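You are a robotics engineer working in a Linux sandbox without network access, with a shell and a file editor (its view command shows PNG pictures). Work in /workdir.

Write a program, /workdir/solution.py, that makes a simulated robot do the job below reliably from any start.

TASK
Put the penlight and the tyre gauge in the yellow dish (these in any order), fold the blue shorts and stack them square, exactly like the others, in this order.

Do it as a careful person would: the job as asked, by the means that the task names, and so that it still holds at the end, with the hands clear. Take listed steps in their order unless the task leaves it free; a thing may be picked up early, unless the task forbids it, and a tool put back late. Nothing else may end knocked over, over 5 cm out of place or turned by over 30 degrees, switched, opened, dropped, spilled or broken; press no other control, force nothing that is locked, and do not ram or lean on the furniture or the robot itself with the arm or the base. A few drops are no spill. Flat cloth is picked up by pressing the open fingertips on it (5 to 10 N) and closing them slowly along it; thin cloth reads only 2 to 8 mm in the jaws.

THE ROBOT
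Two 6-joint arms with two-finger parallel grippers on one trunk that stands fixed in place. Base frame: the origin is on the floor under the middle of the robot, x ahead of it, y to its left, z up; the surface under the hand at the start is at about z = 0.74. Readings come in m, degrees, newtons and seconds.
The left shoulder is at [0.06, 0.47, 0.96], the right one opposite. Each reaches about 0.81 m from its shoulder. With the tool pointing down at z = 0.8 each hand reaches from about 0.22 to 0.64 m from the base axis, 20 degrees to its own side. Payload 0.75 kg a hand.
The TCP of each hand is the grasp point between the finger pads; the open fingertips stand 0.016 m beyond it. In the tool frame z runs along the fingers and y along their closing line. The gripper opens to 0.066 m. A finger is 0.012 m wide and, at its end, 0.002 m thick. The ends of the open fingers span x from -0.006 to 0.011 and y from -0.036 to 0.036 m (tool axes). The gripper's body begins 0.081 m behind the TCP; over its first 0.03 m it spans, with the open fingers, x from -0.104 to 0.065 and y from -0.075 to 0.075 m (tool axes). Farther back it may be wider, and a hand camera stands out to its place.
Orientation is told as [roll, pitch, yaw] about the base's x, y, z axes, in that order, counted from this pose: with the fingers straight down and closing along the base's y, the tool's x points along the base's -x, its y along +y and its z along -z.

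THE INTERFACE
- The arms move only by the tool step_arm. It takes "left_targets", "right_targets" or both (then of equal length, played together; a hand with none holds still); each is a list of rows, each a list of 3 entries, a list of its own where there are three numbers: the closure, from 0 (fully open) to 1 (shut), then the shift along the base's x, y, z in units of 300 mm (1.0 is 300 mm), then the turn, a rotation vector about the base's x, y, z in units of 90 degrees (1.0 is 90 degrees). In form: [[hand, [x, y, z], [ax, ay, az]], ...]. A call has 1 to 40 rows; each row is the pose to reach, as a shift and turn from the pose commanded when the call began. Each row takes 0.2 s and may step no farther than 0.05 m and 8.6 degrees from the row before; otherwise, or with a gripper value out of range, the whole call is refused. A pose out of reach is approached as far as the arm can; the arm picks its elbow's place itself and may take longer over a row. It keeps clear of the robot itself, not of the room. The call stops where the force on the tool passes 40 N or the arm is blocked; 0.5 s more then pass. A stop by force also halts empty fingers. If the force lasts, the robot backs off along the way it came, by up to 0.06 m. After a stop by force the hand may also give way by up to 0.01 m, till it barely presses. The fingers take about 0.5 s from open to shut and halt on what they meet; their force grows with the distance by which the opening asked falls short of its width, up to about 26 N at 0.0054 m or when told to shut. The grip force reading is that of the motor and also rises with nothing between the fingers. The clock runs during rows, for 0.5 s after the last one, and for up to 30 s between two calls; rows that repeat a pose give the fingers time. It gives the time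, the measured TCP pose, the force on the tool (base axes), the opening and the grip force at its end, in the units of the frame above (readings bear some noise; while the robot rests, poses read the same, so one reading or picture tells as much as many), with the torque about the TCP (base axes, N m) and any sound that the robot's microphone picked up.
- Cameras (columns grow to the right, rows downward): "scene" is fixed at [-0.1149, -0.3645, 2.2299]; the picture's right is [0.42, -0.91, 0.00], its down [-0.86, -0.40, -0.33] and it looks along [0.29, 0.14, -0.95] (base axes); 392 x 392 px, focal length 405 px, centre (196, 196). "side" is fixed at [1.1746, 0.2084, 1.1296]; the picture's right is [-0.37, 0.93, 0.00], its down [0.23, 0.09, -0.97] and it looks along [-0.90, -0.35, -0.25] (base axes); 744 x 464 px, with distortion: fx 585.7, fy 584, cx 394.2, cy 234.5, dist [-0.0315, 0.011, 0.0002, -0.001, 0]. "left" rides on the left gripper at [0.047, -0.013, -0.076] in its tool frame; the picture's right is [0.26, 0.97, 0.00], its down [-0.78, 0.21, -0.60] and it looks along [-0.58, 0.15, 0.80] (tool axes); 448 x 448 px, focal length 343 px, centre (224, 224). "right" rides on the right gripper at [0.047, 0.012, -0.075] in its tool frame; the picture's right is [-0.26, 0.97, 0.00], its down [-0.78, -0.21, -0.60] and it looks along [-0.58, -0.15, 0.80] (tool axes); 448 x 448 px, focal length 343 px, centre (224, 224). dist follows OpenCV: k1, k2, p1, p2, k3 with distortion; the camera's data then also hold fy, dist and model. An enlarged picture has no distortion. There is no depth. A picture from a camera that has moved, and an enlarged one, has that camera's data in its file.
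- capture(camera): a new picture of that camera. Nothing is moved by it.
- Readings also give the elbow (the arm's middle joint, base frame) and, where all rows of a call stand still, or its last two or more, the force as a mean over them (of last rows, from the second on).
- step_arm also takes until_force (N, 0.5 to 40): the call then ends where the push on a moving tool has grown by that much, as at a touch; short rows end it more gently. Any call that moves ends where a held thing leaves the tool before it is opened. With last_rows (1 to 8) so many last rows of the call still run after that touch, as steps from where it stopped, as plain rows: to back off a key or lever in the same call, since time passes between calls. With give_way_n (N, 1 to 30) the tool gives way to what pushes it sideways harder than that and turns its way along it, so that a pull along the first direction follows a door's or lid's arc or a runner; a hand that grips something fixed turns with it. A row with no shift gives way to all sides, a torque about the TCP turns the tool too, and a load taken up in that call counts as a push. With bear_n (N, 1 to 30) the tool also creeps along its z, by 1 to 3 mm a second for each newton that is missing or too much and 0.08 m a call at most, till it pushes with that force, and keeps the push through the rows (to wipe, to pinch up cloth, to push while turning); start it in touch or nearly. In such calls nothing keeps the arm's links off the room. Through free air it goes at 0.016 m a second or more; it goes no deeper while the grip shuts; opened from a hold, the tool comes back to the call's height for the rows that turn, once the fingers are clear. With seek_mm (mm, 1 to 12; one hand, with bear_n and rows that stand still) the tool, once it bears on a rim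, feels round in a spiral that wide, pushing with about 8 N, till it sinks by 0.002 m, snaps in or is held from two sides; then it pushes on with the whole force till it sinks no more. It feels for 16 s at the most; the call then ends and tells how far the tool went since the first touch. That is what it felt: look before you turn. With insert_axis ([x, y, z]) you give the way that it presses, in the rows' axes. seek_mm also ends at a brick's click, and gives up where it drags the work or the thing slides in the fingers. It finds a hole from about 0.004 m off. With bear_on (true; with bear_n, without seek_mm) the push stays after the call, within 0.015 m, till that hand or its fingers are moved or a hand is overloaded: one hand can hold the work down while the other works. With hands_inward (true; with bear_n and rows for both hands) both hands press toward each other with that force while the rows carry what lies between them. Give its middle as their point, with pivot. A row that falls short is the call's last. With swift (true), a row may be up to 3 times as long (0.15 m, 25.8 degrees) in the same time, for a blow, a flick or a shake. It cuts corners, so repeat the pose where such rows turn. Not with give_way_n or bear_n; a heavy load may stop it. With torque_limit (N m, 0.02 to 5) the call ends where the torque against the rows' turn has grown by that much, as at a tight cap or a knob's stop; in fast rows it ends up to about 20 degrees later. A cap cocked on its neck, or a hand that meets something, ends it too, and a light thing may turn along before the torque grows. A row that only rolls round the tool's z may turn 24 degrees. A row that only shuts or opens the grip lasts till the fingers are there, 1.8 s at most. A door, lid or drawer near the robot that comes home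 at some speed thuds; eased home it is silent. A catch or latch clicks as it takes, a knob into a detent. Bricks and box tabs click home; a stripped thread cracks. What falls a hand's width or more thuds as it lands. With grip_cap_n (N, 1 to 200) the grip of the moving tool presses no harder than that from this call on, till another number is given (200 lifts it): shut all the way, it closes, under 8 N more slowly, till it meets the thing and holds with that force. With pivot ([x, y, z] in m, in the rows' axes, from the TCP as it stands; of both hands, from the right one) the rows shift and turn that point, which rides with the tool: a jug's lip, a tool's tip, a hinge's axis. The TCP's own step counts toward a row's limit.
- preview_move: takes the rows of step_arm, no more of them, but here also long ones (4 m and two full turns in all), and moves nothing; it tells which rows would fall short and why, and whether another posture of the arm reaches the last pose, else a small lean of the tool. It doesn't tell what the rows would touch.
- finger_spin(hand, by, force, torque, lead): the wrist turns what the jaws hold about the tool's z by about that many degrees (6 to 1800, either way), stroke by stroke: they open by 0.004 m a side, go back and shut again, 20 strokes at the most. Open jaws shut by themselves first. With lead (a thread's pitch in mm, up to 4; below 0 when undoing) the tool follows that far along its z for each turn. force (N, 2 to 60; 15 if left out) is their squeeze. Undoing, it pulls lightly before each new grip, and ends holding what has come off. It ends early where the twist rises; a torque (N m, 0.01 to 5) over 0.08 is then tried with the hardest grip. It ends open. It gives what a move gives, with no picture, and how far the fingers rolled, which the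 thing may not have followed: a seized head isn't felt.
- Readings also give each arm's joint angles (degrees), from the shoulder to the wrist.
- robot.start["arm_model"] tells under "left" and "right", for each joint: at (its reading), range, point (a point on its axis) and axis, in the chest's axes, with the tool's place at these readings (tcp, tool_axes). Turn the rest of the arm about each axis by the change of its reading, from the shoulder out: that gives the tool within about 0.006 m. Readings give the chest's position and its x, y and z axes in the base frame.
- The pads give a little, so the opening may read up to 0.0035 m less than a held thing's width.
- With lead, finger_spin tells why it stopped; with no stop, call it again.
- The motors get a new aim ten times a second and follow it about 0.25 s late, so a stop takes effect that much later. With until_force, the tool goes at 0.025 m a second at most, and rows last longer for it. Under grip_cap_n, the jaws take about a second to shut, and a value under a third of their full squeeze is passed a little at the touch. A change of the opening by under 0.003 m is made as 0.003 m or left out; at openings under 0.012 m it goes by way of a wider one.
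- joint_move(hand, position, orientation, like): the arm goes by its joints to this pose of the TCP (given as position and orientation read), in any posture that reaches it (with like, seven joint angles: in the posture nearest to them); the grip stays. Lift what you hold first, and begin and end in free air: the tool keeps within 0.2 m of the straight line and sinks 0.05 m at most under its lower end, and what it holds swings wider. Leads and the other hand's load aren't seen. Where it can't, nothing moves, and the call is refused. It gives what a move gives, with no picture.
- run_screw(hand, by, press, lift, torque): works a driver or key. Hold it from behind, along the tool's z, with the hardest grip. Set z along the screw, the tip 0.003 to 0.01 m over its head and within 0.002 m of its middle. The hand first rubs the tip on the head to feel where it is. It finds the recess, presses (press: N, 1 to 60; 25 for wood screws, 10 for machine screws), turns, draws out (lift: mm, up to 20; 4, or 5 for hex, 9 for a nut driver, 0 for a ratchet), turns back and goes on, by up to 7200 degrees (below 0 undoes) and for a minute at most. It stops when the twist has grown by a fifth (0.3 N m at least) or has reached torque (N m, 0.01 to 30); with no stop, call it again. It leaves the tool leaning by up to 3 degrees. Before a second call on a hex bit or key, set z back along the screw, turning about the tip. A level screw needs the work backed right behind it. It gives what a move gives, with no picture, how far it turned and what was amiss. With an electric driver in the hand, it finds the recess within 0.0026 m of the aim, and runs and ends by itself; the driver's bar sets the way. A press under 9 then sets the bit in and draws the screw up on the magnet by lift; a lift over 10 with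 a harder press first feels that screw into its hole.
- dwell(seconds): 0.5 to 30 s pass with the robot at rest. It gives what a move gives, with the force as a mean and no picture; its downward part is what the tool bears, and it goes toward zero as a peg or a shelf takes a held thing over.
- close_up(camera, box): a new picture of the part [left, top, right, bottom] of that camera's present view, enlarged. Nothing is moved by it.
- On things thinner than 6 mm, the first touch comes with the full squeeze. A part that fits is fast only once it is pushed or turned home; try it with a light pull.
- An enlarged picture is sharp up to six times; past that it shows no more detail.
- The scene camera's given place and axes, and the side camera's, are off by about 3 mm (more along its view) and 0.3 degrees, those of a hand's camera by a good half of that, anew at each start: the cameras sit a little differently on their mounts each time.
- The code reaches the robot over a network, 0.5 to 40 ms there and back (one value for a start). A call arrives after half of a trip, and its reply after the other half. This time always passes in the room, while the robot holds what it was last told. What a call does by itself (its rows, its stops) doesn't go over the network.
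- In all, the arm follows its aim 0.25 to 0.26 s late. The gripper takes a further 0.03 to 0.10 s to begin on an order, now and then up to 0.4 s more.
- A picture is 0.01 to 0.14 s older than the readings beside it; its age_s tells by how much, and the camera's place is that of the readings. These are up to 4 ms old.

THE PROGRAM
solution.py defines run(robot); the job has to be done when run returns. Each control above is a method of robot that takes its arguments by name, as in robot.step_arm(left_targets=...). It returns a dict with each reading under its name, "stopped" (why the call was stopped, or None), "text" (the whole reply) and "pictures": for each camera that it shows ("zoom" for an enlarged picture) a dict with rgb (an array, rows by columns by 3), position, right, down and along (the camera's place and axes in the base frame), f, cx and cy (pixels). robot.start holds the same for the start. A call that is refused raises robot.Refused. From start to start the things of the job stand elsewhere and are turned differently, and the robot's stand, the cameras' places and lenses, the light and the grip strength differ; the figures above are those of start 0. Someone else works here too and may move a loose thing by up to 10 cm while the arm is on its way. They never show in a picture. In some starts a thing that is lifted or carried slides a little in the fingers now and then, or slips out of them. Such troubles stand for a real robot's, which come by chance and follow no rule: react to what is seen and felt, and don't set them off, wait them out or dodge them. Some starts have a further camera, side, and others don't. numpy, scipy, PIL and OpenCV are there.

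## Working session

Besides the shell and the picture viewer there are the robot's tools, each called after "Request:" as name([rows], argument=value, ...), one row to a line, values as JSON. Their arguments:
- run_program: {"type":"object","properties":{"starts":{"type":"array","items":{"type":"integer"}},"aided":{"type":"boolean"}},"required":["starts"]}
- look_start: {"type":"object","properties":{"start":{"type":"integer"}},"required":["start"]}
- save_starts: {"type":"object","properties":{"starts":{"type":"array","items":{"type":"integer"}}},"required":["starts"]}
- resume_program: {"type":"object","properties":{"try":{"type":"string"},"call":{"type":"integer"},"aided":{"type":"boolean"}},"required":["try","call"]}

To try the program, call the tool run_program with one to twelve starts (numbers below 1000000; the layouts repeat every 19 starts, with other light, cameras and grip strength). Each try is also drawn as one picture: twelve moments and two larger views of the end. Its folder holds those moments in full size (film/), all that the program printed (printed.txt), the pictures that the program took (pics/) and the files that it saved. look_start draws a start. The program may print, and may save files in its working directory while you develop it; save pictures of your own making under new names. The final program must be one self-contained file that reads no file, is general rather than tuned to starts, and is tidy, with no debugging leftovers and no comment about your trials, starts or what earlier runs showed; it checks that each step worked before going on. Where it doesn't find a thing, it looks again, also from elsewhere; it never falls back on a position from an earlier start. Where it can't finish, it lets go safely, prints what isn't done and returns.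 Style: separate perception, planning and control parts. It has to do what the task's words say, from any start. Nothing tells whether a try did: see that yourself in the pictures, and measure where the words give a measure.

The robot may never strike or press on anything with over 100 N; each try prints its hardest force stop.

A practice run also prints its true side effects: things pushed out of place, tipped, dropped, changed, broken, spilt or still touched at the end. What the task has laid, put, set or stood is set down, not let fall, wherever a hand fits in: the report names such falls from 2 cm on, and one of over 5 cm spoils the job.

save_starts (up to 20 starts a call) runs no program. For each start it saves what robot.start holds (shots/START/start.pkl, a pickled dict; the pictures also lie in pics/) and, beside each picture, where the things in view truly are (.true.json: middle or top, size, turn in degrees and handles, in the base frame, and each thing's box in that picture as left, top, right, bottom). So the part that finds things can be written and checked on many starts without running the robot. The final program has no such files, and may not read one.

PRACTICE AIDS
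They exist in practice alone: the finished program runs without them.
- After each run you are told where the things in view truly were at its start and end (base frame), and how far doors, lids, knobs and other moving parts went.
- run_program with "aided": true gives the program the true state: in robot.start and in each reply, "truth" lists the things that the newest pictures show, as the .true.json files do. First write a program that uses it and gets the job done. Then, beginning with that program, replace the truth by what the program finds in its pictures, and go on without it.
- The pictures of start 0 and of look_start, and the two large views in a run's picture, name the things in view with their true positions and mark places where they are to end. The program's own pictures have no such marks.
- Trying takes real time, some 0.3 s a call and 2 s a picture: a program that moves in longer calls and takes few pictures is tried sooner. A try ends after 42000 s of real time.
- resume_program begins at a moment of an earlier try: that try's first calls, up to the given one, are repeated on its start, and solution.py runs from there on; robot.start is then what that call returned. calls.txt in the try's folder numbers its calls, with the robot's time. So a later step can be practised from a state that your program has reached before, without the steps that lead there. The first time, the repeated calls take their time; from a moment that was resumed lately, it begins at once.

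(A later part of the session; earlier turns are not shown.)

```bash
cd /workdir; cat src/b_qcloth.py src/d_things.py
```

```text
Tip = namedtuple("Tip", "point inward sharpness")


def inward_at(view, cloth, point, radius):
    return unit(view.points[cloth & view.within(point, radius)].mean(axis=0) - point)


def cloth_tips(view, cloth, bare, radius=0.022):
    """Corners of the cloth's silhouette that stand out over bare ground."""
    size = int(radius / view.cell)
    disk = cv2.getStructuringElement(cv2.MORPH_ELLIPSE, (2 * size + 1,) * 2).astype(np.float32)
    cloth = view.grown(view.grown(cloth, -0.003), 0.003)
    share = cv2.filter2D((bare & ~cloth).astype(np.float32), -1, disk / disk.sum())
    share *= cloth & ~ndimage.binary_erosion(cloth)
    peaks = (share > 0.53) & (share < 0.8) & (share == ndimage.maximum_filter(share, 2 * size))
    return [Tip(point, inward_at(view, cloth, point, radius), sharpness)
            for point, sharpness in zip(view.points[peaks], share[peaks])]


def tip_near(view, point, radius=0.03):
    """The cloth's corner close to where it is expected, or None."""
    cloth = view.coloured("blue")
    tips = cloth_tips(view, cloth, view.seen, 0.016)
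    tips = [tip for tip in tips if distance(tip.point, point) < radius]
    return max(tips, key=lambda tip: tip.sharpness - 4 * distance(tip.point, point), default=None)


def outermost_tip(tips, expected):
    """Of the corners close to a frame's origin, a sharp one that lies farthest back, or None."""
    def cost(tip):
        return expected.local(tip.point)[0] + 3 * max(distance(tip.point, expected.origin) - 0.045, 0) - 0.15 * tip.sharpness

    return min((tip for tip in tips if distance(tip.point, expected.origin) < 0.12), key=cost, default=None)


def farthest_tip(view, cloth, way):
    """The end of the cloth's silhouette in a direction, at a corner if there is one close by; None if there is no cloth."""
    cloth = view.grown(largest_patch(view.grown(cloth, -0.003)), 0.003)
    end = max(view.points[cloth], key=lambda point: point @ way, default=None)
    if end is None:
        return None
    tips = [tip for tip in cloth_tips(view, cloth, view.seen, 0.028) if distance(tip.point, end) < 0.045]
    return max(tips, key=lambda tip: tip.sharpness, default=Tip(end, inward_at(view, cloth, end, 0.025), 0.5))


def trails_broadly(view, cloth):
    """Whether the cloth's near end is as broad as only the waist can be."""
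    ahead, aside = np.moveaxis(TRAIL.local(view.points), -1, 0)
    cloth = view.grown(cloth & (np.abs(aside) < 0.24), -0.004)
    end = ahead[cloth].min()
    return end < 0.445 and view.area(cloth & (np.abs(ahead - end - 0.06) < 0.02)) > 0.24 * 0.04


def trailing_corner(view, cloth, front):
    """The corner that trails farthest behind the hands, or None."""
    def lead(tip):
        ahead, aside = TRAIL.local(tip.point)
        return ahead - 0.35 * abs(aside)

    tips = [tip for tip in cloth_tips(view, cloth, view.seen) if tip.point[0] > front and -0.27 < tip.point[1] < 0.39]
    return min((tip for tip in tips if lead(tip) < 0.43), key=lead, default=None)


def waistband_ends(view, cloth):
    """Two sharp corners on the far side, one for each hand, with a straight edge of a waistband's length between; or None."""
    tips = [tip for tip in cloth_tips(view, cloth, view.seen) if tip.sharpness > 0.575 and tip.point[0] > 0.47]
    pairs = [{"left": left, "right": right} for left, right in itertools.permutations(tips, 2)
             if 0.3 < distance(left.point, right.point) < 0.41 and left.point[1] - right.point[1] > 0.25]
    for pair in sorted(pairs, key=lambda pair: -sum(tip.point[0] + 0.3 * tip.sharpness for tip in pair.values())):
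        ends = {hand: tip.point for hand, tip in pair.items()}
        inside, outside = (view.sample(cloth, frame_between(ends).world(np.linspace((ahead, -0.13), (ahead, 0.13))))
                           for ahead in (-0.03, 0.04))
        if inside.all() and not outside.any():
            return ends
    return None


def run_end(view, mask, start, way, longest):
    """How far a patch goes on from a point in it."""
    steps = np.arange(0, longest, view.cell)
    inside = view.sample(mask, start + steps[:, None] * way)
    return longest if inside.all() else steps[np.argmin(inside)]


def inner_hem_corners(view, cloth, guess):
    """The corners of the right and left leg beside the gap between them, or None."""
    brightness = view.channels[2]
    size = int(0.014 / view.cell) | 1
    cloth = cloth & (brightness > 0.68 * ndimage.grey_closing(brightness, (size, size)))
    cloth = view.grown(view.grown(cloth, -0.003), 0.003)
    local = guess.local(view.points)
    across = cv2.morphologyEx(cloth.astype(np.uint8), cv2.MORPH_CLOSE, np.ones((int(0.13 / view.cell) | 1, 1), np.uint8),
                              borderType=cv2.BORDER_CONSTANT, borderValue=0) > 0
    gap = across & ~cloth & view.seen & (np.abs(local) < (0.14, 0.1)).all(axis=-1)
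    labels, count = ndimage.label(ndimage.binary_dilation(gap))
    patches = [gap & (labels == label) for label in range(1, count + 1)]
    gap = max(patches, key=lambda patch: np.ptp(local[patch][:, 0]), default=None)
    if gap is None or np.ptp(local[gap][:, 0]) < 0.015:
        return None
    points = local[gap]
    end = points[:, 0].max()
    mouth = points[np.abs(points[:, 0] - max(end - 0.018, points[:, 0].min())) < 0.004]
    corners = []
    for side, edge in ((1, mouth[:, 1].max()), (-1, mouth[:, 1].min())):
        start = guess.world((mouth[0, 0], edge + side * 0.013))
        corners.append(guess.world((mouth[0, 0] + run_end(view, cloth, start, direction(guess.angle), 0.06), edge)))
    return np.array(corners)


def refind_hem_corners(view, expected, play):
    """The inner corners of the right and left leg that best explain a hand's view, close to where they are expected."""
    evidence = (view.coloured("blue") - 1.5 * (view.seen & (view.warmth() > 0.04) & (view.channels[0] > 45))) * view.cell ** 2
    pulls = [0.002 * np.linalg.norm(view.points - corner, axis=-1) for corner in expected]
    corners = expected
    for margin in (play, 0.03):
        window = ((view.points > corners.min(axis=0) - margin) & (view.points < corners.max(axis=0) + (0.03, margin))).all(axis=-1)
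        to_right = np.cumsum(np.cumsum((evidence * window)[:, ::-1], axis=1)[:, ::-1], axis=0)
        right, left = to_right - pulls[0], to_right[-1] - to_right - pulls[1]
        both = right.max(axis=1)[:, None] + left.max(axis=1) - np.tri(len(left), k=-1)
        rows = np.unravel_index(np.argmax(both), both.shape)
        corners = np.array([view.points[row, np.argmax(score[row])] for row, score in zip(rows, (right, left))])
    return corners


def edge_point(view, mask, frame, start, angle, longest=0.3):
    """Where a patch ends on the way from a point of a frame along one of its headings."""
    start, way = frame.world(start), direction(frame.angle + angle)
    return start + way * run_end(view, mask, start, way, longest)


def fit_garment(view, mask, outline, angles, hidden=None):
    """Fits an outline to a patch of cloth, trying it at several headings."""
    centre = view.points[mask].mean(axis=0)
    middle = along_outline(outline).mean(axis=0)
    return fit_outline(view, mask, outline, [Frame(Frame(centre, angle).world(-middle), angle) for angle in angles], hidden)


def measure_strip(view, cloth):
    """The frame of the halved shorts, from the waist end of their fold, and how well they match their outline."""
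    frame, misfit = fit_garment(view, cloth, HALVED, (-90,))
    first, last = (edge_point(view, cloth, frame, (along, 0.12), -90) for along in (0.04, 0.23))
    frame = Frame(first, heading(last - first))
    waist = frame.local(edge_point(view, cloth, frame, (0.06, 0.09), 180))[0]
    return Frame(frame.world((waist, 0)), frame.angle), misfit


def strip_edge(view, cloth, strip, along, side):
    """How far from the strip's fold its outer edge (side 1) or its inner edge (side -1) lies."""
    return strip.local(edge_point(view, cloth, strip, (along, 0.13), 90 * side))[1]


def measure_pack(view, cloth, hidden, angle):
    """The tightest rectangle round the twice folded shorts, and how well they match their outline."""
    points, boxes = view.points[view.grown(view.grown(cloth, -0.004), 0.004)], []
    for frame in (Frame(np.zeros(2), angle + turn) for turn in np.arange(-7, 7.1, 0.5)):
        local = frame.local(points)
        low, high = local.min(axis=0), local.max(axis=0)
        boxes.append(Box(Frame(frame.world((low + high) / 2), frame.angle), *(high - low)))
    return min(boxes, key=lambda box: box.length + box.width), fit_garment(view, cloth, FOLDED, (angle,), hidden)[1]


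def measure_overhang(view, frame, box):
    """How far the pile and all that lies on it stand out of a box in its frame: behind and to the right, ahead and to the left."""
    cloth = view.grown(largest_patch(view.grown(view.coloured("blue"), -0.004)), 0.004)
    local = box.frame.local(frame.local(view.points[view.top_face(cloth, PILE_TOP - TABLE - 0.01)]))
    return np.array([-local.min(axis=0), local.max(axis=0)]) - (box.length / 2, box.width / 2)


# ----------------------------------------------------------------------------
# The job: finding things, and the rigid ones
# ----------------------------------------------------------------------------

class Workplace:
    """The robot at the table, and where things were last seen."""

    def __init__(self, robot):
        self.arms = Arms(robot)
        self.hands = Hands(self.arms)
        self.arms.park()
        self.cameras = Cameras(robot, self.arms)
        self.survey = self.cameras.overview()
        self.top, self.warmth = table_patch(self.survey)
        xs, ys = self.survey.points[self.top].T
        near = np.percentile(xs, 0.2) + 0.005
        self.table = Table(near, left=np.percentile(ys, 99.8), right=np.percentile(ys, 0.2), front=max(near + 0.025, 0.26))
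        self.last_seen = {}
        self.tray = None
        self.pile = None
        self.loose_corner = None

    def on_table(self, view):
        return self.survey.sample(self.top, view.behind(self.survey.z))

    def look_for(self, name):
        """Finds a small thing, first where it was last and then all over the table."""
        patch = largest_patch(self.survey.coloured(LOOKS[name].colour) & self.top)
        hint = self.last_seen.get(name, self.survey.points[patch].mean(axis=0) if patch.any() else None)
        tiles = [(self.table.near + x, self.table.left - y) for x in (0.2, 0.55) for y in (0.3, 0.7, 1.1)]
        looks = [(self.look_from_above, hint, 0.16), (self.look_by_hand, hint, 0.2)] if hint is not None else []
        looks += [(look, tile, 0.3) for look in (self.look_from_above, self.look_by_hand) for tile in tiles]
        for look, centre, half in looks:
            box = look(name, centre, half)
            if box:
                self.last_seen[name] = box.frame.origin
                return box
        raise Setback(f"the {name} is not to be seen")

    def look_from_above(self, name, centre, half):
        self.arms.park()
        view = self.cameras.top_view(centre, half, TABLE + LOOKS[name].height)
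        return find_thing(view, name, self.on_table(view))

    def look_by_hand(self, name, centre, half):
        view = self.view_by_hand(centre, half, TABLE + LOOKS[name].height)
        return find_thing(view, name, self.on_table(view))

    def view_by_hand(self, centre, half, z):
        hand = "left" if centre[1] > 0 else "right"
        position = at((np.clip(centre[0], 0.28, 0.42), centre[1]), TABLE + 0.12 + half)
        self.arms.park([other for other in HANDS if other != hand])
        self.arms.travel({hand: Goal(position, tool_axes(0.0, 18.0, 180.0), 0.0)})
        return self.cameras.hand_view(hand, centre, half, z, half / 150)

    def look_at_tray(self):
        """Finds the tray: where it is expected, or else as the largest grey patch on the left."""
        self.arms.park()
        for search in (self.tray is None, True):
            if search:
                view = self.cameras.overview()
                grey = view.grown(self.top & view.seen & (view.warmth() < 0.6 * self.warmth), -0.04)
                grey = largest_patch(grey & (view.points[..., 1] > self.table.left - 0.6))
                if not grey.any():
                    continue
            centre = view.points[grey].mean(axis=0) if search else self.tray.frame.origin
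            view = self.cameras.top_view(centre, 0.27, TABLE + TRAY_HEIGHT)
            box = find_tray(view, self.warmth, self.on_table(view), self.tray)
            if box:
                self.tray = box
                return box
        raise Setback("the tray is not to be seen")

    def look_at_pile(self, expected=None):
        """Finds the pile: where it is expected, or else as the largest blue patch that is not in the tray."""
        self.arms.park()
        expected = expected or self.pile
        if expected:
            centre = expected.world(PILE_MIDDLE)
        else:
            view = self.cameras.overview()
            patch = largest_patch(view.coloured("blue") & self.top & ~view.within(self.tray.frame.origin, 0.22))
            if view.area(patch) < 0.02:
                raise Setback("the pile is not to be seen")
            centre = view.points[patch].mean(axis=0)
        view = self.cameras.top_view(centre, 0.27, PILE_TOP)
        mask = largest_patch(view.coloured("blue") & view.grown(self.on_table(view), 0.06) & view.within(centre, 0.26))
        face = view.top_face(mask, PILE_TOP - TABLE - 0.01)
        angle = expected.angle if expected else 0.0
        frame, misfit = fit_garment(view, face, FOLDED, (angle - 20, angle, angle + 20))
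        if misfit > 0.02:
            raise Setback("the pile is not to be seen")
        self.pile, self.pile_view, self.pile_mask = frame, view, mask
        return frame

    def ground(self, point):
        return PILE_TOP if self.pile_view.sample(self.pile_mask, point) else TABLE

    def beside_pile(self, view):
        """What shows of the shorts in a scene view; against the pile they do not."""
        pile = self.pile_view.sample(self.pile_view.grown(self.pile_mask, 0.004), view.behind(self.pile_view.z))
        return view.coloured("blue") & ~pile

    def look_at_shorts(self, centre, half=0.33, z=TABLE + 0.01, cell=0.002):
        self.arms.park()
        view = self.cameras.top_view(centre, half, z, cell)
        cloth = largest_patch(self.beside_pile(view) & view.grown(self.on_table(view), 0.01))
        if view.area(cloth) < 0.01:
            raise Setback("the shorts are not where they should be")
        return view, cloth

    def find_shorts(self):
        """The middle of the shorts, wherever they lie on the table."""
        self.arms.park()
        for _ in range(2):
            view = self.cameras.overview()
            cloth = largest_patch(view.grown(self.beside_pile(view) & self.top, -0.01))
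            if view.area(cloth) > 0.004:
                return view.points[cloth].mean(axis=0)
        raise Setback("the shorts are not to be seen")


class Tidier:
    """Puts the small things in the dish and shifts the tray."""

    def __init__(self, workplace):
        self.workplace = workplace
        self.arms, self.hands, self.cameras = workplace.arms, workplace.hands, workplace.cameras

    def put_in_dish(self, name, other):
        """Works on until the thing is seen in the dish; the left hand passes on what the right cannot reach."""
        for _ in range(8):
            thing, dish, neighbour = map(self.workplace.look_for, (name, "dish", other))
            if lies_in(thing, dish):
                return
            hand = picking_hand(thing)
            if thing.frame.origin[0] < PLATFORM_EDGE + 0.055:
                self.hands.push(hand, *raking(thing.frame.origin), tips_first=False)
            elif self.pick_up(hand, name, thing.frame):
                relay = relay_place(self.workplace.table, self.workplace.tray, neighbour)
                if hand == "left":
                    self.set_down(hand, relay)
                else:
                    self.lay_in(name, dish, place_in_dish(dish, neighbour), relay)
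            self.workplace.last_seen[name] = self.arms.position(hand)[:2]
        raise Setback(f"the {name} does not get into the dish")

    def pick_up(self, hand, name, frame):
        ground = self.workplace.ground(frame.origin)
        for _ in range(3):
            self.hands.hover({hand: Pinch(at(frame.origin, ground), frame.angle + 90, 0.052, 45)}, height=0.06, setback=0.025)
            seen = find_thing(self.cameras.hand_view(hand, frame.origin, 0.16, ground + LOOKS[name].height), name)
            if seen is None:
                return False
            moved = distance(seen.frame.origin, frame.origin) > 0.022 or abs(wrapped(seen.frame.angle - frame.angle, 180)) > 12
            frame = seen.frame
            if not moved:
                break
        if not moved and self.hands.lower(hand, at(frame.origin, ground)) < 0.012:
            self.hands.shut([hand])
            if self.hands.holds_thing(hand):
                self.arms.shift({hand: 0.05 * UP}, step=0.025)
                if self.hands.holds_thing(hand):
                    return True
        self.hands.let_go(hand)
        return False

    def carry(self, hand, frame, rise=0.0):
        """Carries the held thing low over the table to a place, and tells whether it is still held."""
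        arms, point = self.arms, at(frame.origin, TABLE + 0.045 + rise)
        axes, cost = pinch_options(hand, point, frame.angle + 90, 0, tilt=tilt_of(arms.axes(hand)))
        axes = arms.orient({hand: point}, {hand: (axes, cost + 0.06 * angle_between(axes, arms.axes(hand)))})[hand]
        goal = Goal(point - FINGERTIP * axes[:, 2], axes)
        points = way_past(self.workplace.tray, arms.aim[hand].position, goal.position)
        poses = poses_along(hand, arms.aim[hand], goal, points, TABLE + 0.05 + rise + FINGERTIP)
        if arms.move(*({hand: pose} for pose in poses)) and self.hands.holds_thing(hand):
            return True
        if self.hands.holds_thing(hand):
            self.hands.lower(hand, at(arms.position(hand), TABLE + 0.004))
        self.hands.let_go(hand)
        return False

    def set_down(self, hand, frame):
        if self.carry(hand, frame):
            self.hands.lower(hand, at(frame.origin, TABLE + 0.003))
            self.hands.let_go(hand, 0.025)

    def carry_to_dish(self, name, frame):
        """Carries the held thing low over the dish; higher over its rim only if it has swung down in the fingers."""
        before = self.cameras.held_patch("right", name)
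        if not self.carry("right", Frame(frame.origin + (0, 0.13), frame.angle)):
            return False
        rise = 0.03 * (likeness(before, self.cameras.held_patch("right", name)) < 0.7)
        self.arms.shift({"right": rise * UP})
        return self.carry("right", frame, rise)

    def lay_in(self, name, dish, offset, relay):
        """Lays the held thing in the dish, or back on the table if the dish has gone."""
        for _ in range(3):
            if not self.carry_to_dish(name, Frame(dish.frame.world(offset), dish.frame.angle)):
                return
            view = self.cameras.hand_view("right", dish.frame.origin, 0.15, TABLE + LOOKS["dish"].height, 0.0015, True)
            frame = refind_dish(view, dish)
            if frame is None:
                break
            along, across = dish.frame.local(frame.origin)
            if abs(along) < 0.045 and abs(across) < 0.02:
                self.hands.lower("right", at(dish.frame.world(offset + (0, across)), TABLE + 0.009))
                return self.hands.let_go("right")
            dish = dish._replace(frame=frame)
        self.set_down("right", relay)

    def slide_tray(self, goal):
        """Slides the tray to a place by one of its walls."""
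        arms, hands = self.arms, self.hands
        for attempt in range(5):
            tray = self.workplace.look_at_tray()
            if distance(tray.frame.origin, goal.origin) < 0.02 + 0.005 * attempt and abs(tray.frame.angle - goal.angle) < 18:
                return
            hold, line = tray_hold(tray, goal)
            wall = at(tray.frame.world(hold), TABLE + TRAY_HEIGHT - 0.018)
            hands.hover({"left": Pinch(wall, tray.frame.angle + line, 0.036 + 0.007 * attempt, 0)}, height=0.06)
            if hands.lower("left", wall) < 0.01:
                hands.shut(["left"])
                if arms.opening("left") > EMPTY:
                    hands.slide("left", at(goal.world(hold) - wall[:2], 0.003), goal.angle - tray.frame.angle)
                    self.workplace.tray = tray._replace(frame=goal)
            hands.let_go("left", 0.025)
        raise Setback("the tray does not slide to its place")

    def slide_pile(self, goal, tolerance):
        """Drags the pile to a place with a fingertip, for as long as that brings it closer."""
        workplace, dish = self.workplace, self.workplace.look_for("dish")
        for _ in range(7):
            offset = pile_offset(workplace.pile, goal)
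            if offset < tolerance:
                return
            self.hands.drag("right", [at(point, PILE_TOP) for point in plan_drag(workplace.pile, goal, dish)])
            if pile_offset(workplace.look_at_pile(goal), goal) > offset - 0.004 and lies_near(workplace.pile, goal, 0.04, 20):
                return
        if not lies_near(workplace.pile, goal, 0.04, 25):
            raise Setback("the pile does not slide to its place")

    def push_stack(self, goal):
        """Pushes the pile by its sides, which leaves what lies on top alone, and learns where they touch the fingers."""
        workplace, dish, play = self.workplace, self.workplace.look_for("dish"), {}
        for _ in range(16):
            push = plan_push(workplace.pile, goal, dish)
            if push is None:
                break
            end = push.start + (push.length + play.get(push.side, -0.008)) * push.way
            reached = self.hands.push(push.hand, at(push.start - PUSH_RUN_UP * push.way, PUSH_HEIGHT), at(end, PUSH_HEIGHT))
            pile = workplace.look_at_pile(Frame(workplace.pile.origin + push.length * push.way, workplace.pile.angle))
            moved = (pile.world(push.hold) - push.start) @ push.way
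            play[push.side] = np.clip((reached[:2] - push.start) @ push.way - moved, -0.02, 0.02)
        if not lies_near(workplace.pile, goal, 0.04, 25):
            raise Setback("the pile does not get back to its place")
```

```bash
cd /workdir; cat src/c_control.py
```

```text
# ----------------------------------------------------------------------------
# Control
# ----------------------------------------------------------------------------

ROW_STEP, ROW_TURN = 0.048, 8.0
SHUT = 1.0
EMPTY = 0.0006
PARKING = {hand: Goal(SHOULDER[hand] + (0.05, 0.26 * SIDE[hand], 0.04), tool_axes(45.0 * SIDE[hand])) for hand in HANDS}


def closure_for(opening):
    return float(np.clip(1 - opening / FULL_OPENING, 0, 1))


def stiffness(hand, point):
    """Newtons for each metre that the hand is told to go beyond what it touches."""
    return np.interp(distance(point, SHOULDER[hand]), [0.35, 0.5, 0.7], [1800, 1200, 550])


class Arms:
    """Moves the arms through absolute poses and keeps track of what they were told."""

    def __init__(self, robot):
        self.robot = robot
        self.readings = robot.start if "left_position" in robot.start else robot.dwell(seconds=0.5)
        self.aim = {hand: Goal(self.position(hand), self.axes(hand), closure_for(self.opening(hand))) for hand in HANDS}
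        self.parked_error = {}

    def position(self, hand):
        return np.array(self.readings[hand + "_position"])

    def axes(self, hand):
        return Rotation.from_euler("xyz", self.readings[hand + "_orientation"], degrees=True).as_matrix() @ DOWN

    def force(self, hand):
        return np.array(self.readings[hand + "_contact_force"])

    def torque(self, hand):
        return np.array(self.readings[hand + "_wrist_torque"])

    def opening(self, hand):
        return self.readings[hand + "_opening"]

    def grip_force(self, hand):
        return self.readings[hand + "_grip_force"]

    def error(self, hand):
        return self.position(hand) - self.aim[hand].position

    def move(self, *waypoints, step=ROW_STEP, hold=0, **options):
        """Goes through waypoints, each a Goal per hand. Tells whether the last was reached."""
        hands = [hand for hand in HANDS if any(hand in waypoint for waypoint in waypoints)]
        rows = [{hand: self.aim[hand] for hand in hands}]
        for waypoint in waypoints:
            rows += self._rows_between(rows[-1], waypoint, step)
        rows = rows[1:] + rows[-1:] * hold
        return all(self._play(rows[first:first + 40], options) for first in range(0, len(rows), 40))

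    @staticmethod
    def _rows_between(start, waypoint, step):
        end = {hand: Goal(*(old if new is None else new for old, new in zip(goal, waypoint.get(hand, Goal()))))
               for hand, goal in start.items()}
        count = int(np.ceil(max(max(np.linalg.norm(end[hand].position - goal.position) / step,
                                    angle_between(end[hand].axes, goal.axes) / ROW_TURN, 1) for hand, goal in start.items())))
        return [{hand: blend(goal, end[hand], share)._replace(closure=goal.closure + share * (end[hand].closure - goal.closure))
                 for hand, goal in start.items()} for share in np.arange(1, count + 1) / count]

    def _play(self, rows, options):
        targets = {}
        for hand in rows[0]:
            origin = self.aim[hand]
            targets[hand + "_targets"] = [
                [float(np.clip(row[hand].closure, 0, 1)), ((row[hand].position - origin.position) / 0.3).tolist(),
                 (Rotation.from_matrix(row[hand].axes @ origin.axes.T).as_rotvec() / (np.pi / 2)).tolist()]
                for row in rows]
        self.readings = self.robot.step_arm(**targets, **options)
        shortfall = re.search(r"\(row (\d+):[^)]*short by ([\d.]+) m", self.readings["text"])
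        reached = not self.readings["stopped"] and "out of reach" not in self.readings["text"]
        for hand, goal in rows[-1].items():
            if reached:
                self.aim[hand] = goal
            elif shortfall and not self.readings["stopped"] and float(shortfall[2]) < 0.012:
                self.aim[hand] = rows[int(shortfall[1]) - 1][hand]
            else:
                self.aim[hand] = Goal(self.position(hand), self.axes(hand), goal.closure)
        return reached

    def orient(self, positions, options):
        """Picks orientations for some hands that keep them clear of each other and of a hand that holds still."""
        still = {hand: self.aim[hand] for hand in HANDS if hand not in options}
        return choose_orientations({**positions, **{hand: aim.position for hand, aim in still.items()}},
                                   {**options, **{hand: (aim.axes[None], np.zeros(1)) for hand, aim in still.items()}})

    def carry(self, *places, **options):
        """Goes through places, each a (position, yaw[, lean]) per hand, leaning the tool as the reach demands."""
        waypoints = []
        for place in places:
            before = waypoints[-1] if waypoints else self.aim
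            positions = {hand: np.array(wish[0], float) for hand, wish in place.items()}
            axes = self.orient(positions, {
                hand: carry_options(hand, positions[hand], *wish[1:], before=before[hand]) for hand, wish in place.items()})
            waypoints.append({hand: Goal(positions[hand], axes[hand]) for hand in place})
        return self.move(*waypoints, **options)

    def travel(self, goals):
        """Takes hands to poses by way of free air."""
        if all(distance(self.aim[hand].position, goal.position) < 0.07
               and angle_between(self.aim[hand].axes, goal.axes) < 60 for hand, goal in goals.items()):
            return self.move(goals)
        return self.move(*free_ways(self.aim, goals))

    def shift(self, offsets, closure=None, **options):
        return self.move({hand: Goal(self.aim[hand].position + offset, None, closure)
                          for hand, offset in offsets.items()}, **options)

    def settle(self, positions, tolerance=0.004):
        """Brings the hands to positions as they are read, against the joints' friction."""
        for _ in range(3):
            offsets = {hand: position - self.position(hand) for hand, position in positions.items()}
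            if max(map(np.linalg.norm, offsets.values())) < tolerance or not self.shift(offsets):
                break

    def set_closure(self, hands, *closures, **options):
        return self.move(*({hand: Goal(closure=closure) for hand in hands} for closure in closures), **options)

    def withdraw(self, hands, height=0.07):
        """Draws the hands back along their fingers."""
        return self.shift({hand: -height * self.aim[hand].axes[:, 2] + 0.02 * UP for hand in hands})

    def is_parked(self, hand):
        return distance(self.aim[hand].position, PARKING[hand].position) < 0.06

    def park(self, hands=HANDS):
        """Swings hands out of the scene camera's view of the table, unless they are shut on something."""
        goals = {hand: PARKING[hand] for hand in hands if self.aim[hand].closure < 0.95 and not self.is_parked(hand)}
        if goals and self.travel(goals):
            for hand in goals:
                self._allow_for_creep(hand)

    def _allow_for_creep(self, hand):
        """Bearing on something shifts the robot's own aim, which shows as a changed error at the parking place."""
        creep = self.error(hand) - self.parked_error.setdefault(hand, self.error(hand))
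        if np.linalg.norm(creep) > 0.01:
            self.aim[hand] = self.aim[hand]._replace(position=self.aim[hand].position + creep)


Pinch = namedtuple("Pinch", "point line opening freedom flips", defaults=((0.0, 180.0),))


class Hands:
    """Takes hold of things and of cloth, and lets them go."""

    PRESS = 11.0
    GRIP = 28.0

    def __init__(self, arms):
        self.arms = arms
        self.missed = set()

    def hover(self, pinches, later_turn=0.0, height=0.04, setback=0.0):
        """Brings the fingers over the points, closing along the lines."""
        arms = self.arms
        axes = arms.orient({hand: pinch.point + FINGERTIP * UP for hand, pinch in pinches.items()}, {
            hand: pinch_options(hand, pinch.point, pinch.line, pinch.freedom, later_turn, flips=pinch.flips)
            for hand, pinch in pinches.items()})
        goals = {}
        for hand, pinch in pinches.items():
            position = pinch.point + height * UP + axes[hand] @ (setback, 0, -FINGERTIP)
            goals[hand] = Goal(position, axes[hand], closure_for(pinch.opening))
        return arms.travel(goals)

    def fingertips(self, hand):
        return self.arms.position(hand) + FINGERTIP * self.arms.axes(hand)[:, 2]

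    def holds(self):
        return {hand: self.fingertips(hand) for hand in HANDS}

    def tool_place(self, hand, point):
        """Where the tool stands when its fingertips are at a point."""
        return point - FINGERTIP * self.arms.axes(hand)[:, 2]

    def reaches(self, hand, point):
        """Whether the hand can press on a point without turning."""
        return posture(hand, self.tool_place(hand, point) - 0.02 * UP, self.arms.aim[hand].axes).slack > 1

    def lower(self, hand, point, clear=0.035):
        """Takes the fingertips to a point from straight above, or until they touch; tells how far above it they end."""
        arms, place = self.arms, self.tool_place(hand, point)
        arms.settle({hand: place + clear * UP}, 0.003)
        arms.shift({hand: place - arms.position(hand) + 0.005 * UP}, step=0.012)
        for _ in range(8):
            offset = place - arms.position(hand)
            if offset[2] > -0.002 or arms.force(hand)[2] > 6 or not arms.shift({hand: np.clip(offset, -0.006, 0.006)}):
                break
        for bearable in (6, 9, 9, 9):
            if arms.force(hand)[2] > bearable:
                arms.shift({hand: 0.003 * UP})
        return arms.position(hand)[2] - place[2]

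    def shut(self, hands):
        """Shuts the fingers, and once more from a little wider where the grip stays weak."""
        arms = self.arms
        for again in range(3):
            if again:
                arms.move({hand: Goal(closure=closure_for(arms.opening(hand) + 0.004)) for hand in hands})
            if not arms.set_closure(hands, SHUT, grip_cap_n=self.GRIP):
                arms.set_closure(hands, SHUT)
            hands = [hand for hand in hands if arms.opening(hand) > EMPTY and arms.grip_force(hand) < 15]
            if not hands:
                break

    def let_go(self, hand, margin=0.008):
        """Opens just enough to free a thing and rises off it."""
        self.arms.set_closure([hand], closure_for(self.arms.opening(hand) + margin))
        self.arms.withdraw([hand])

    def press(self, points, force=PRESS, level=False):
        """Presses the fingertips on the cloth; if asked, so that both of them bear."""
        arms = self.arms
        aim = {hand: self.tool_place(hand, point) - arms.error(hand) * [0.7, 0.7, 0] - 0.7 * force / stiffness(hand, point) * UP
               for hand, point in points.items()}
        arms.move({hand: Goal(at(aim[hand], arms.aim[hand].position[2])) for hand in aim},
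                  {hand: Goal(aim[hand] + 0.018 * UP) for hand in aim}, {hand: Goal(aim[hand]) for hand in aim}, step=0.02)
        self._bear(points, force)
        if level:
            for angle in (4.0, 2.0, 1.0):
                self._roll_level(points, angle)
            self._bear(points, force)

    def _bear(self, points, force):
        arms = self.arms
        for _ in range(5):
            lacks = {hand: force - arms.force(hand)[2] for hand, point in points.items()
                     if arms.force(hand)[2] < force - 1.5 and self.fingertips(hand)[2] > point[2] - 0.018}
            gaps = {hand: max(self.fingertips(hand)[2] - points[hand][2], 0) * (lack > force - 3) for hand, lack in lacks.items()}
            if not lacks or not arms.shift({hand: -min(gaps[hand] + (lack + 1) / stiffness(hand, points[hand]), 0.015) * UP
                                            for hand, lack in lacks.items()}):
                break

    def _roll_level(self, points, angle):
        """Lifts the fingers, rolls them the way the wrist's torque shows, and presses again."""
        arms, goals, lifts = self.arms, {}, {}
        for hand, point in points.items():
            aim = arms.aim[hand]
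            torque = arms.torque(hand) - FINGERTIP * np.cross(arms.axes(hand)[:, 2], arms.force(hand))
            position = aim.position + 0.6 * at(point - self.fingertips(hand), 0)
            rolled = rolled_about_tips(position, aim.axes, angle * np.sign(torque @ hinge_of(aim.axes)))
            slack = min(posture(hand, rolled[0] + rise * UP, rolled[1]).slack for rise in (-0.01, 0.07))
            goals[hand] = Goal(*rolled) if slack > 0.5 else Goal(aim.position, aim.axes)
            lifts[hand] = (max(arms.error(hand)[2], 0) + 0.03) * UP
        raised = {hand: goal._replace(position=goal.position + lifts[hand]) for hand, goal in goals.items()}
        arms.move({hand: Goal(arms.aim[hand].position + lifts[hand]) for hand in goals}, raised, raised, goals, step=0.025)

    def pinch(self, points, least=EMPTY, deeper=None, lift=0.025, force=PRESS, level=True, tug=False):
        """Gathers cloth under the hovering fingers and lifts it; tells whether each hand holds at least this thickness.

        With a step for each hand that leads deeper into the cloth, a thin hold is put back and tried again there.
        """
        arms, points, thin = self.arms, dict(points), list(points)
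        closures = {hand: arms.aim[hand].closure for hand in points}
        for again in range(4 if deeper else 1):
            if again:
                self.put_back({hand: points[hand] for hand in thin}, closures)
                points.update({hand: points[hand] + at(deeper[hand], 0) / again for hand in thin})
            self.press({hand: points[hand] for hand in thin}, force + again, level and not again)
            self.shut(thin)
            arms.move({hand: Goal(arms.position(hand) + lift * UP) for hand in thin}, step=0.02)
            if tug and all(arms.opening(hand) > least for hand in points):
                self.tug()
            thin = [hand for hand in points if not least < arms.opening(hand) < 0.025]
            if not thin:
                break
        return not thin

    def snatch(self, hand, point):
        """Pinches any thickness of cloth; only a hand that has missed before levels its fingertips for it."""
        caught = self.pinch({hand: point}, level=hand in self.missed)
        if not caught:
            self.missed.add(hand)
        return caught

    def tug(self):
        """Pulls the hands apart for a moment, which draws out layers that are barely caught."""
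        before = {hand: Goal(self.arms.aim[hand].position) for hand in HANDS}
        self.stretch(self.span() + 0.04, 10.0)
        self.arms.move(before)
        self.tighten(HANDS)

    def put_back(self, points, closures):
        """Sets pinched cloth down where it was, and smooths it by opening the fingers on it."""
        self.press(points, 6.0)
        self.arms.move({hand: Goal(closure=closures[hand]) for hand in points})
        self.arms.move({hand: Goal(self.tool_place(hand, point) + 0.05 * UP) for hand, point in points.items()})

    def approach(self, hand, path, height, way=None):
        """Brings the shut fingers over the start of a path, in a posture that can follow it."""
        axes = self.arms.orient({hand: path[0] + FINGERTIP * UP}, {hand: path_options(hand, path, way)})[hand]
        self.arms.travel({hand: Goal(path[0] + height * UP - FINGERTIP * axes[:, 2], axes, 0.9)})

    def drag(self, hand, path, force=6.0):
        """Presses the fingers on something flat and takes it along a path."""
        arms = self.arms
        self.approach(hand, path, 0.045)
        self.press({hand: path[0]}, force + 3)
        lead = arms.aim[hand].position - at(self.fingertips(hand) - path[0], 0) - path[0]
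        arms.move(*({hand: Goal(point + lead)} for point in path[1:]), step=0.025, bear_n=force)
        arms.shift({hand: at(path[-1] - self.fingertips(hand), 0)}, bear_n=force)
        arms.withdraw([hand], 0.09)

    def push(self, hand, start, end, tips_first=True):
        """Moves the fingertips just above the table from one point to another, and tells where they got."""
        arms, way = self.arms, at(unit((end - start)[:2]), 0)
        self.approach(hand, [start, end], 0.08, way[:2] if tips_first else None)
        self.lower(hand, start, 0.06)
        arms.shift({hand: at(end - self.fingertips(hand) - 0.004 * way, 0)}, step=0.02)
        for _ in range(3):
            offset = end - self.fingertips(hand)
            if offset @ way < 0.002 or not arms.shift({hand: at(offset, max(offset[2], -0.004))}):
                break
        reached = self.fingertips(hand)
        arms.shift({hand: -0.035 * way + 0.01 * UP})
        arms.withdraw([hand], 0.09)
        return reached

    def slide(self, hand, offset, turn):
        """Moves what is gripped over the table, leaning along the fingers' faces as the reach demands."""
        arms = self.arms
        point, line = self.fingertips(hand) + offset, heading(arms.aim[hand].axes[:, 1]) + turn
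        axes, cost = pinch_options(hand, point, line, 0, tilt=tilt_of(arms.aim[hand].axes))
        cost = cost + 1000 * (axes[:, :, 1] @ arms.aim[hand].axes[:, 1] < 0)
        axes = arms.orient({hand: point}, {hand: (axes, cost)})[hand]
        arms.move({hand: Goal(point - FINGERTIP * axes[:, 2] - arms.error(hand), axes)}, step=0.025)

    def holds_cloth(self, hand):
        return self.arms.aim[hand].closure > 0.94 and EMPTY < self.arms.opening(hand) < 0.025

    def both_hold(self):
        return all(map(self.holds_cloth, HANDS))

    def holds_thing(self, hand):
        return 0.012 < self.arms.opening(hand) < 0.036

    def tighten(self, hands):
        weak = [hand for hand in hands if self.holds_cloth(hand) and self.arms.grip_force(hand) < 15]
        if weak:
            self.arms.set_closure(weak, 0.95, SHUT)

    def span(self):
        return float(np.linalg.norm(self.arms.position("left") - self.arms.position("right")))

    def stretch(self, longest, pull=7.5):
        """Moves the hands apart until the cloth is taut, and gives the span."""
        arms = self.arms
        while self.span() < longest:
            apart = unit(arms.position("left") - arms.position("right"))
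            if (arms.force("right") - arms.force("left")) @ apart / 2 > pull:
                arms.shift({hand: -0.004 * SIDE[hand] * apart for hand in HANDS})
                break
            if not arms.shift({hand: 0.012 * SIDE[hand] * apart for hand in HANDS}):
                break
        return self.span()

    def lay(self, places):
        """Takes what hangs from both hands to a first place, lets it settle and lays it through the others."""
        for _ in range(3):
            laid = self.arms.carry(places[0], hold=4) and self.arms.carry(*places[1:], step=0.035)
            if not self.both_hold():
                raise Setback("the shorts slip out of the fingers")
            if laid:
                return
        raise Setback("the arms do not get through the laying")

    def release(self, hands, opening=0.045):
        self.arms.set_closure(hands, closure_for(opening))
        self.arms.withdraw(hands, 0.06)

    def leave_lying(self):
        """Lowers the hands that are shut to the table, and takes both hands away."""
        arms = self.arms
        shut = [hand for hand in HANDS if arms.aim[hand].closure > 0.94]
        if shut:
            arms.shift({hand: min(TABLE + 0.02 - self.fingertips(hand)[2], 0) * UP for hand in shut}, step=0.03)
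            self.release(shut)
        arms.park()
```

```bash
cd /workdir; cat src/b_perception.py; sed -n 1,110p src/a_geometry.py
```

```text
# ----------------------------------------------------------------------------
# Perception
# ----------------------------------------------------------------------------

Table = namedtuple("Table", "near left right front")
Look = namedtuple("Look", "colour height length width")

LOOKS = {
    "penlight": Look("red", 0.018, 0.066, 0.024),
    "tyre gauge": Look("green", 0.016, 0.069, 0.024),
    "dish": Look("yellow", 0.025, 0.150, 0.104),
}
TRAY_HEIGHT = 0.045
PLATFORM_TINT = unit((1.03, 1.0, 0.97))

COLOURS = {
    "blue": lambda red, green, blue: blue - red > 0.16 * (blue + 10),
    "red": lambda red, green, blue: red > 1.65 * np.maximum(green, blue) + 5,
    "green": lambda red, green, blue: green > 1.17 * np.maximum(red, blue) + 3,
    "yellow": lambda red, green, blue: (blue < 0.66 * np.minimum(red, green)) & (green > 0.6 * red) & (red > 80),
}
# Corners of a wedge that encloses a finger, from its inner face in the tool frame.
FINGER = np.array([(x, y, z) for z, xs, ys in ((0.017, (-0.007, 0.012), (-0.001, 0.004)),
                                               (-0.055, (-0.028, 0.028), (-0.001, 0.028))) for x in xs for y in ys])
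HELD_THING = np.array([(x, y, z) for x in (-0.05, 0.05) for y in (-0.015, 0.015) for z in (-0.006, 0.016)])


def project(picture, points):
    """Pixels (column, row) of points in the base frame, and their depths."""
    offset = np.asarray(points, float) - picture["position"]
    depth = offset @ picture["along"]
    scale = picture["f"] / np.maximum(depth, 1e-3)
    return np.stack([picture["cx"] + scale * (offset @ picture["right"]),
                     picture["cy"] + scale * (offset @ picture["down"])], -1), depth


def gripper_silhouette(picture, position, axes, opening, holding):
    """The pixels of a hand camera's picture that its own fingers cover, and the thing that they hold."""
    covered = np.zeros(picture["rgb"].shape[:2], np.uint8)
    for corners in [(FINGER + (0, opening / 2, 0)) * (1, side, 1) for side in (1, -1)] + [HELD_THING] * holding:
        pixels, _ = project(picture, position + corners @ axes.T)
        cv2.fillConvexPoly(covered, cv2.convexHull(pixels.astype(np.int32)), 1)
    return covered


class TopView:
    """A picture laid out on a level plane; columns run along x and rows along y."""

    def __init__(self, picture, centre, half, z=TABLE, cell=0.002, covered=None):
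        self.picture, self.cell, self.z = picture, cell, z
        self.eye = np.asarray(picture["position"])
        self.centre = np.asarray(centre, float)[:2]
        self.origin = self.centre - half
        steps = np.arange(int(2 * half / cell) + 1) * cell
        xs, ys = np.meshgrid(self.origin[0] + steps, self.origin[1] + steps)
        self.points = np.stack([xs, ys], -1)
        pixels, depth = project(picture, np.stack([xs, ys, np.full_like(xs, z)], -1))
        pixels = (pixels - 0.5).astype(np.float32)
        rows, columns = picture["rgb"].shape[:2]
        self.framed = (depth > 0.02) & (pixels >= 0).all(-1) & (pixels <= (columns - 1, rows - 1)).all(-1)
        self.seen = self.framed if covered is None else self.framed & (cv2.remap(covered, pixels, None, cv2.INTER_NEAREST) == 0)
        self.rgb = cv2.remap(picture["rgb"].astype(np.float32), pixels, None, cv2.INTER_LINEAR,
                             borderMode=cv2.BORDER_REPLICATE)
        self.channels = np.moveaxis(cv2.GaussianBlur(self.rgb, (0, 0), 0.8), -1, 0)

    def world(self, pixels):
        return self.origin + np.asarray(pixels, float) * self.cell

    def pixels(self, points):
        return (np.asarray(points, float)[..., :2] - self.origin) / self.cell

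    def sample(self, image, points):
        columns, rows = np.moveaxis(np.clip(np.rint(self.pixels(points)).astype(int), 0, len(image) - 1), -1, 0)
        return image[rows, columns]

    def coloured(self, colour):
        return COLOURS[colour](*self.channels) & self.seen

    def warmth(self):
        red, _, blue = self.channels
        return (red - blue) / (red + blue + 10)

    def within(self, point, radius):
        return np.linalg.norm(self.points - np.asarray(point)[:2], axis=-1) < radius

    def grown(self, mask, margin):
        """The mask, widened by a margin or narrowed by a negative one."""
        if margin < 0:
            return ndimage.distance_transform_edt(mask) * self.cell > -margin
        return ndimage.distance_transform_edt(~mask) * self.cell <= margin if mask.any() else mask

    def area(self, mask):
        return mask.sum() * self.cell ** 2

    def beneath(self, depth):
        """Where the points at this depth under the plane appear."""
        return self.points + (self.eye[:2] - self.points) * depth / (self.eye[2] - self.z + depth)

    def behind(self, z):
        """What the view's points hide, or show, on the plane at another height."""
        return self.points + (self.points - self.eye[:2]) * (self.z - z) / (self.eye[2] - self.z)

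    def top_face(self, mask, height):
        """The silhouette of an upright thing without the sides that the camera sees."""
        return mask & self.sample(mask | ~self.seen, self.beneath(height))

    def box(self, mask):
        """The smallest rectangle round a patch, headed along its length."""
        centre, sides, angle = cv2.minAreaRect(np.argwhere(mask)[:, ::-1].astype(np.float32))
        frame = Frame(self.world(centre), wrapped(angle + (90 if sides[1] > sides[0] else 0), 180))
        return Box(frame, (max(sides) + 1) * self.cell, (min(sides) + 1) * self.cell)


def largest_patch(mask):
    labels, count = ndimage.label(mask)
    return labels == 1 + np.argmax(np.bincount(labels.ravel())[1:]) if count else mask


def likeness(patch, other):
    return (patch & other).sum() / max((patch | other).sum(), 1)


def fit_outline(view, mask, corners, guesses, hidden=None):
    """The frame in which an outline best matches a patch, and the mean distance between their edges."""
    clear = view.grown(view.seen if hidden is None else view.seen & ~hidden, -3 * view.cell)
    edge = (mask ^ ndimage.binary_erosion(mask)) & clear
    if not edge.any():
        return guesses[0], np.inf
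    gaps = ndimage.distance_transform_edt(~edge) * view.cell * np.where(mask, -1, 1) - view.cell / 2
    outline = along_outline(corners)
    middle = outline.mean(axis=0)

    def misfit(pose, shown):
        points = Frame(pose[:2], pose[2] * 500).world(outline[shown] - middle)
        return ndimage.map_coordinates(gaps, view.pixels(points).T[::-1], order=1, mode="nearest")

    def refined(frame):
        for _ in range(3):
            shown = view.sample(clear, frame.world(outline))
            if shown.sum() < 10:
                return frame, np.inf
            guess = np.array([*frame.world(middle), frame.angle / 500])
            fit = optimize.least_squares(lambda pose: np.append(misfit(pose, shown), 0.3 * (pose - guess)), guess,
                                         loss="soft_l1", f_scale=0.003, x_scale=0.01, max_nfev=25)
            frame = Frame(Frame(fit.x[:2], fit.x[2] * 500).world(-middle), wrapped(fit.x[2] * 500))
        return frame, float(np.abs(fit.fun).mean())

    return min(map(refined, guesses), key=lambda result: result[1])


def usual_tint(view, mask):
    """The usual colour of a patch apart from its brightness, or white if too little of it shows."""
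    colours = view.rgb[mask & view.seen & (view.rgb.max(axis=-1) < 245)]
    return unit(np.median(colours, axis=0) if len(colours) > 200 else np.ones(3))


def bare_table(view):
    """What shows of the table's top, and the warmth of its colour."""
    warmth, brightness = view.warmth(), view.channels[0]
    ahead = view.seen & view.within((0.55, 0.0), 0.35) & (warmth > 0.04)
    usual = np.median(warmth[ahead])
    bare = view.seen & (np.abs(warmth - usual) < 0.5 * usual) & (brightness > 0.6 * np.median(brightness[ahead]))
    return largest_patch(view.grown(bare, -0.015)), usual


def table_patch(view):
    """The table's top, with all that stands on it, and the warmth of its colour."""
    bare, warmth = bare_table(view)
    hull = cv2.convexHull(np.argwhere(view.grown(bare, 0.015))[:, ::-1].astype(np.int32))
    return cv2.fillConvexPoly(np.zeros(bare.shape, np.uint8), hull, 1) > 0, warmth


def whole_view(picture):
    return TopView(picture, (0.6, 0.0), 1.1, TABLE + 0.01, 0.004)


def balanced(picture, gains):
    return {**picture, "rgb": picture["rgb"] * gains}


def colour_gains(scene, hand_pictures):
    """Gains that undo each camera's colour cast, judged by the robot's grey platform and then by the table."""
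    view = whole_view(scene)
    gains = {"scene": PLATFORM_TINT / usual_tint(view, (np.abs(view.points - (0.02, 0)) < (0.12, 0.35)).all(axis=-1))}
    view = whole_view(balanced(scene, gains["scene"]))
    bare = bare_table(view)[0]
    for hand, picture in hand_pictures.items():
        seen = whole_view(picture)
        lit = bare & (seen.rgb[..., 0] > 100) & (seen.rgb.max(axis=-1) < 245) & seen.seen
        gains[hand] = usual_tint(view, lit) / usual_tint(seen, lit)
    return gains


def find_thing(view, name, allowed=True):
    """The rectangle round a thing that is known by its colour, or None unless it shows as a whole."""
    look = LOOKS[name]
    mask = view.coloured(look.colour) & allowed
    mask = mask & largest_patch(view.grown(mask, 0.006))
    mask = view.top_face(ndimage.binary_fill_holes(mask), look.height if name == "dish" else 0.0)
    if mask.sum() < 3:
        return None
    box = view.box(mask)
    whole = 0.8 * look.length < box.length < 1.4 * look.length and look.width - 0.012 < box.width < look.width + 0.025
    return box if whole else None


def refind_dish(view, dish):
    """The dish's frame from the hand that holds a thing over it, or None if it has gone."""
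    hidden = view.coloured("red") | ndimage.binary_fill_holes(view.coloured("green"))
    shown = view.seen & ~view.grown(hidden, 0.002)
    yellow = COLOURS["yellow"](*view.channels) & view.framed
    evidence = np.where(yellow, 1.0, -1.0 * shown).astype(np.float32)
    pull = 0.002 * np.linalg.norm(view.points - dish.frame.origin, axis=-1) / view.cell ** 2
    scores = []
    for turn in np.arange(-15, 16, 3.0):
        local = Frame(view.centre, dish.frame.angle + turn).local(view.points)
        inside = (np.abs(local) < (dish.length / 2, dish.width / 2)).all(axis=-1).astype(np.float32)
        score = cv2.filter2D(evidence, -1, inside, borderType=cv2.BORDER_CONSTANT) - pull
        scores.append((score.max(), Frame(view.points.reshape(-1, 2)[np.argmax(score)], dish.frame.angle + turn)))
    score, frame = max(scores, key=lambda entry: entry[0])
    return frame if view.area(yellow) > 0.0006 and score > 0.5 * yellow.sum() - pull.max() / 2 else None


def find_tray(view, table_warmth, on_table, expected=None):
    """The rectangle of the tray's rim, or None."""
    grey = view.seen & on_table & (view.warmth() < 0.6 * table_warmth)
    core = largest_patch(view.grown(ndimage.binary_fill_holes(view.grown(grey, 0.004)), -0.03))
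    if not core.any():
        return None
    rim = view.top_face(view.grown(core, 0.026) | ~on_table, TRAY_HEIGHT) & view.grown(core, 0.03)
    box = view.box(rim)
    if expected:
        hidden = view.grown(~on_table, 0.01) | view.grown(view.coloured("blue"), 0.004)
        guesses = [expected.frame, Frame(box.frame.origin, expected.frame.angle)]
        box = expected._replace(frame=fit_outline(view, rim, rectangle(expected.length, expected.width), guesses, hidden)[0])
    return box if 0.15 < box.width < box.length < 0.4 else None


class Cameras:
    def __init__(self, robot, arms):
        self.robot, self.arms = robot, arms
        self.scene = robot.capture(camera="scene")["pictures"]["scene"]
        self.gains = colour_gains(self.scene, {hand: robot.start["pictures"][hand] for hand in HANDS})

    def picture(self, camera):
        return balanced(self.robot.capture(camera=camera)["pictures"][camera], self.gains[camera])

    def overview(self):
        return whole_view(self.picture("scene"))

    def top_view(self, centre, half, z=TABLE, cell=0.002):
        """The surroundings of a point, from an enlarged scene picture."""
        middle, depth = project(self.scene, at(centre, z))
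        size = np.array(self.scene["rgb"].shape[1::-1])
        reach = min(half * self.scene["f"] / depth, size.min() // 2)
        middle = np.clip(middle, reach, size - reach)
        box = [int(value) for value in (*(middle - reach), *(middle + reach))]
        picture = self.robot.close_up(camera="scene", box=box)["pictures"]["zoom"]
        return TopView(balanced(picture, self.gains["scene"]), centre, half, z, cell)

    def hand_view(self, hand, centre, half, z=TABLE, cell=0.001, holding=False):
        picture, arms = self.picture(hand), self.arms
        covered = gripper_silhouette(picture, arms.position(hand), arms.axes(hand), arms.opening(hand), holding)
        return TopView(picture, centre, half, z, cell, covered)

    def held_patch(self, hand, name):
        """Where a thing shows in the picture of the hand that holds it."""
        picture = cv2.GaussianBlur(self.picture(hand)["rgb"].astype(np.float32), (0, 0), 2)
        return largest_patch(COLOURS[LOOKS[name].colour](*np.moveaxis(picture, -1, 0)))
"""Puts the penlight and the tyre gauge in the dish, then folds the shorts onto their pile."""
import itertools
import re
import time
from collections import namedtuple

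import cv2
import numpy as np
from scipy import ndimage, optimize
from scipy.spatial.transform import Rotation

# ----------------------------------------------------------------------------
# Geometry
# ----------------------------------------------------------------------------

TABLE = 0.74
HANDS = ("left", "right")
SIDE = {"left": 1.0, "right": -1.0}
OTHER = {"left": "right", "right": "left"}
SHOULDER = {"left": np.array([0.06, 0.47, 0.96]), "right": np.array([0.06, -0.47, 0.96])}
UPPER_ARM, FOREARM, WRIST = 0.306, 0.300, 0.200
FINGERTIP = 0.016
FULL_OPENING = 0.066
DOWN = np.diag([-1.0, 1.0, -1.0])
UP = np.array([0.0, 0.0, 1.0])

# Folded shorts, from the corner where both folds meet; the waistband lies ahead and the legs' ends to the right.
FOLDED = np.array([(0, 0), (0.272, 0), (0.272, -0.19), (0.198, -0.21), (0.198, -0.30), (0.04, -0.285), (0, -0.267)])
PILE_MIDDLE = np.array([0.14, -0.142])
PILE_TOP = TABLE + 0.032
LENGTH = 0.455
# Shorts halved lengthwise, from the waist end of the fold.
HALVED = np.array([(0, 0), (0.465, 0), (0.47, 0.275), (0.36, 0.28), (0.16, 0.245), (0.05, 0.19), (0, 0.185)])


class Setback(Exception):
    """A step could not be done as planned."""


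def unit(vector):
    vector = np.asarray(vector, float)
    return vector / max(np.linalg.norm(vector), 1e-9)


def heading(vector):
    return float(np.degrees(np.arctan2(vector[1], vector[0])))


def direction(angle):
    return np.array([np.cos(np.radians(angle)), np.sin(np.radians(angle))])


def left_of(vector):
    return np.array([-vector[1], vector[0]])


def wrapped(angle, period=360.0):
    return (angle + period / 2) % period - period / 2


def distance(a, b):
    return float(np.linalg.norm(np.asarray(a)[:2] - np.asarray(b)[:2]))


def at(point, z):
    return np.array([point[0], point[1], z], float)


def bearing(hand, point):
    """Direction in which the arm points when it reaches for this point."""
    return heading(np.asarray(point)[:2] - SHOULDER[hand][:2])


class Frame(namedtuple("Frame", "origin angle")):
    """A place and heading on the table; local points are (ahead, to the left)."""

    def world(self, points):
        ahead = direction(self.angle)
        return np.asarray(self.origin) + np.asarray(points, float) @ np.array([ahead, left_of(ahead)])

    def local(self, points):
        ahead = direction(self.angle)
        return (np.asarray(points, float)[..., :2] - self.origin) @ np.array([ahead, left_of(ahead)]).T


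Box = namedtuple("Box", "frame length width")


def frame_between(points):
    """The frame midway between a left and a right point, headed across the line that joins them."""
    left, right = (points[hand][:2] for hand in HANDS)
    return Frame((left + right) / 2, heading(left - right) - 90)


def along_outline(corners, spacing=0.006):
    """Points at even spacing round a polygon."""
    return np.vstack([np.linspace(a, b, max(int(distance(a, b) / spacing), 1), endpoint=False)
                      for a, b in zip(corners, np.roll(corners, -1, axis=0))])


def rectangle(length, width):
    return np.array([(-1, -1), (1, -1), (1, 1), (-1, 1)]) * (length / 2, width / 2)


def tool_axes(yaw, tilt=0.0, towards=0.0):
    """Tool turned by yaw, whose fingers then lean by tilt towards a heading. Takes arrays."""
    yaw, tilt, towards = np.radians(np.broadcast_arrays(yaw, tilt, towards))
    zero = np.zeros_like(yaw, float)
    lean = Rotation.from_rotvec(np.stack([tilt * np.sin(towards), -tilt * np.cos(towards), zero], -1))
    turn = Rotation.from_rotvec(np.stack([zero, zero, yaw], -1))
```

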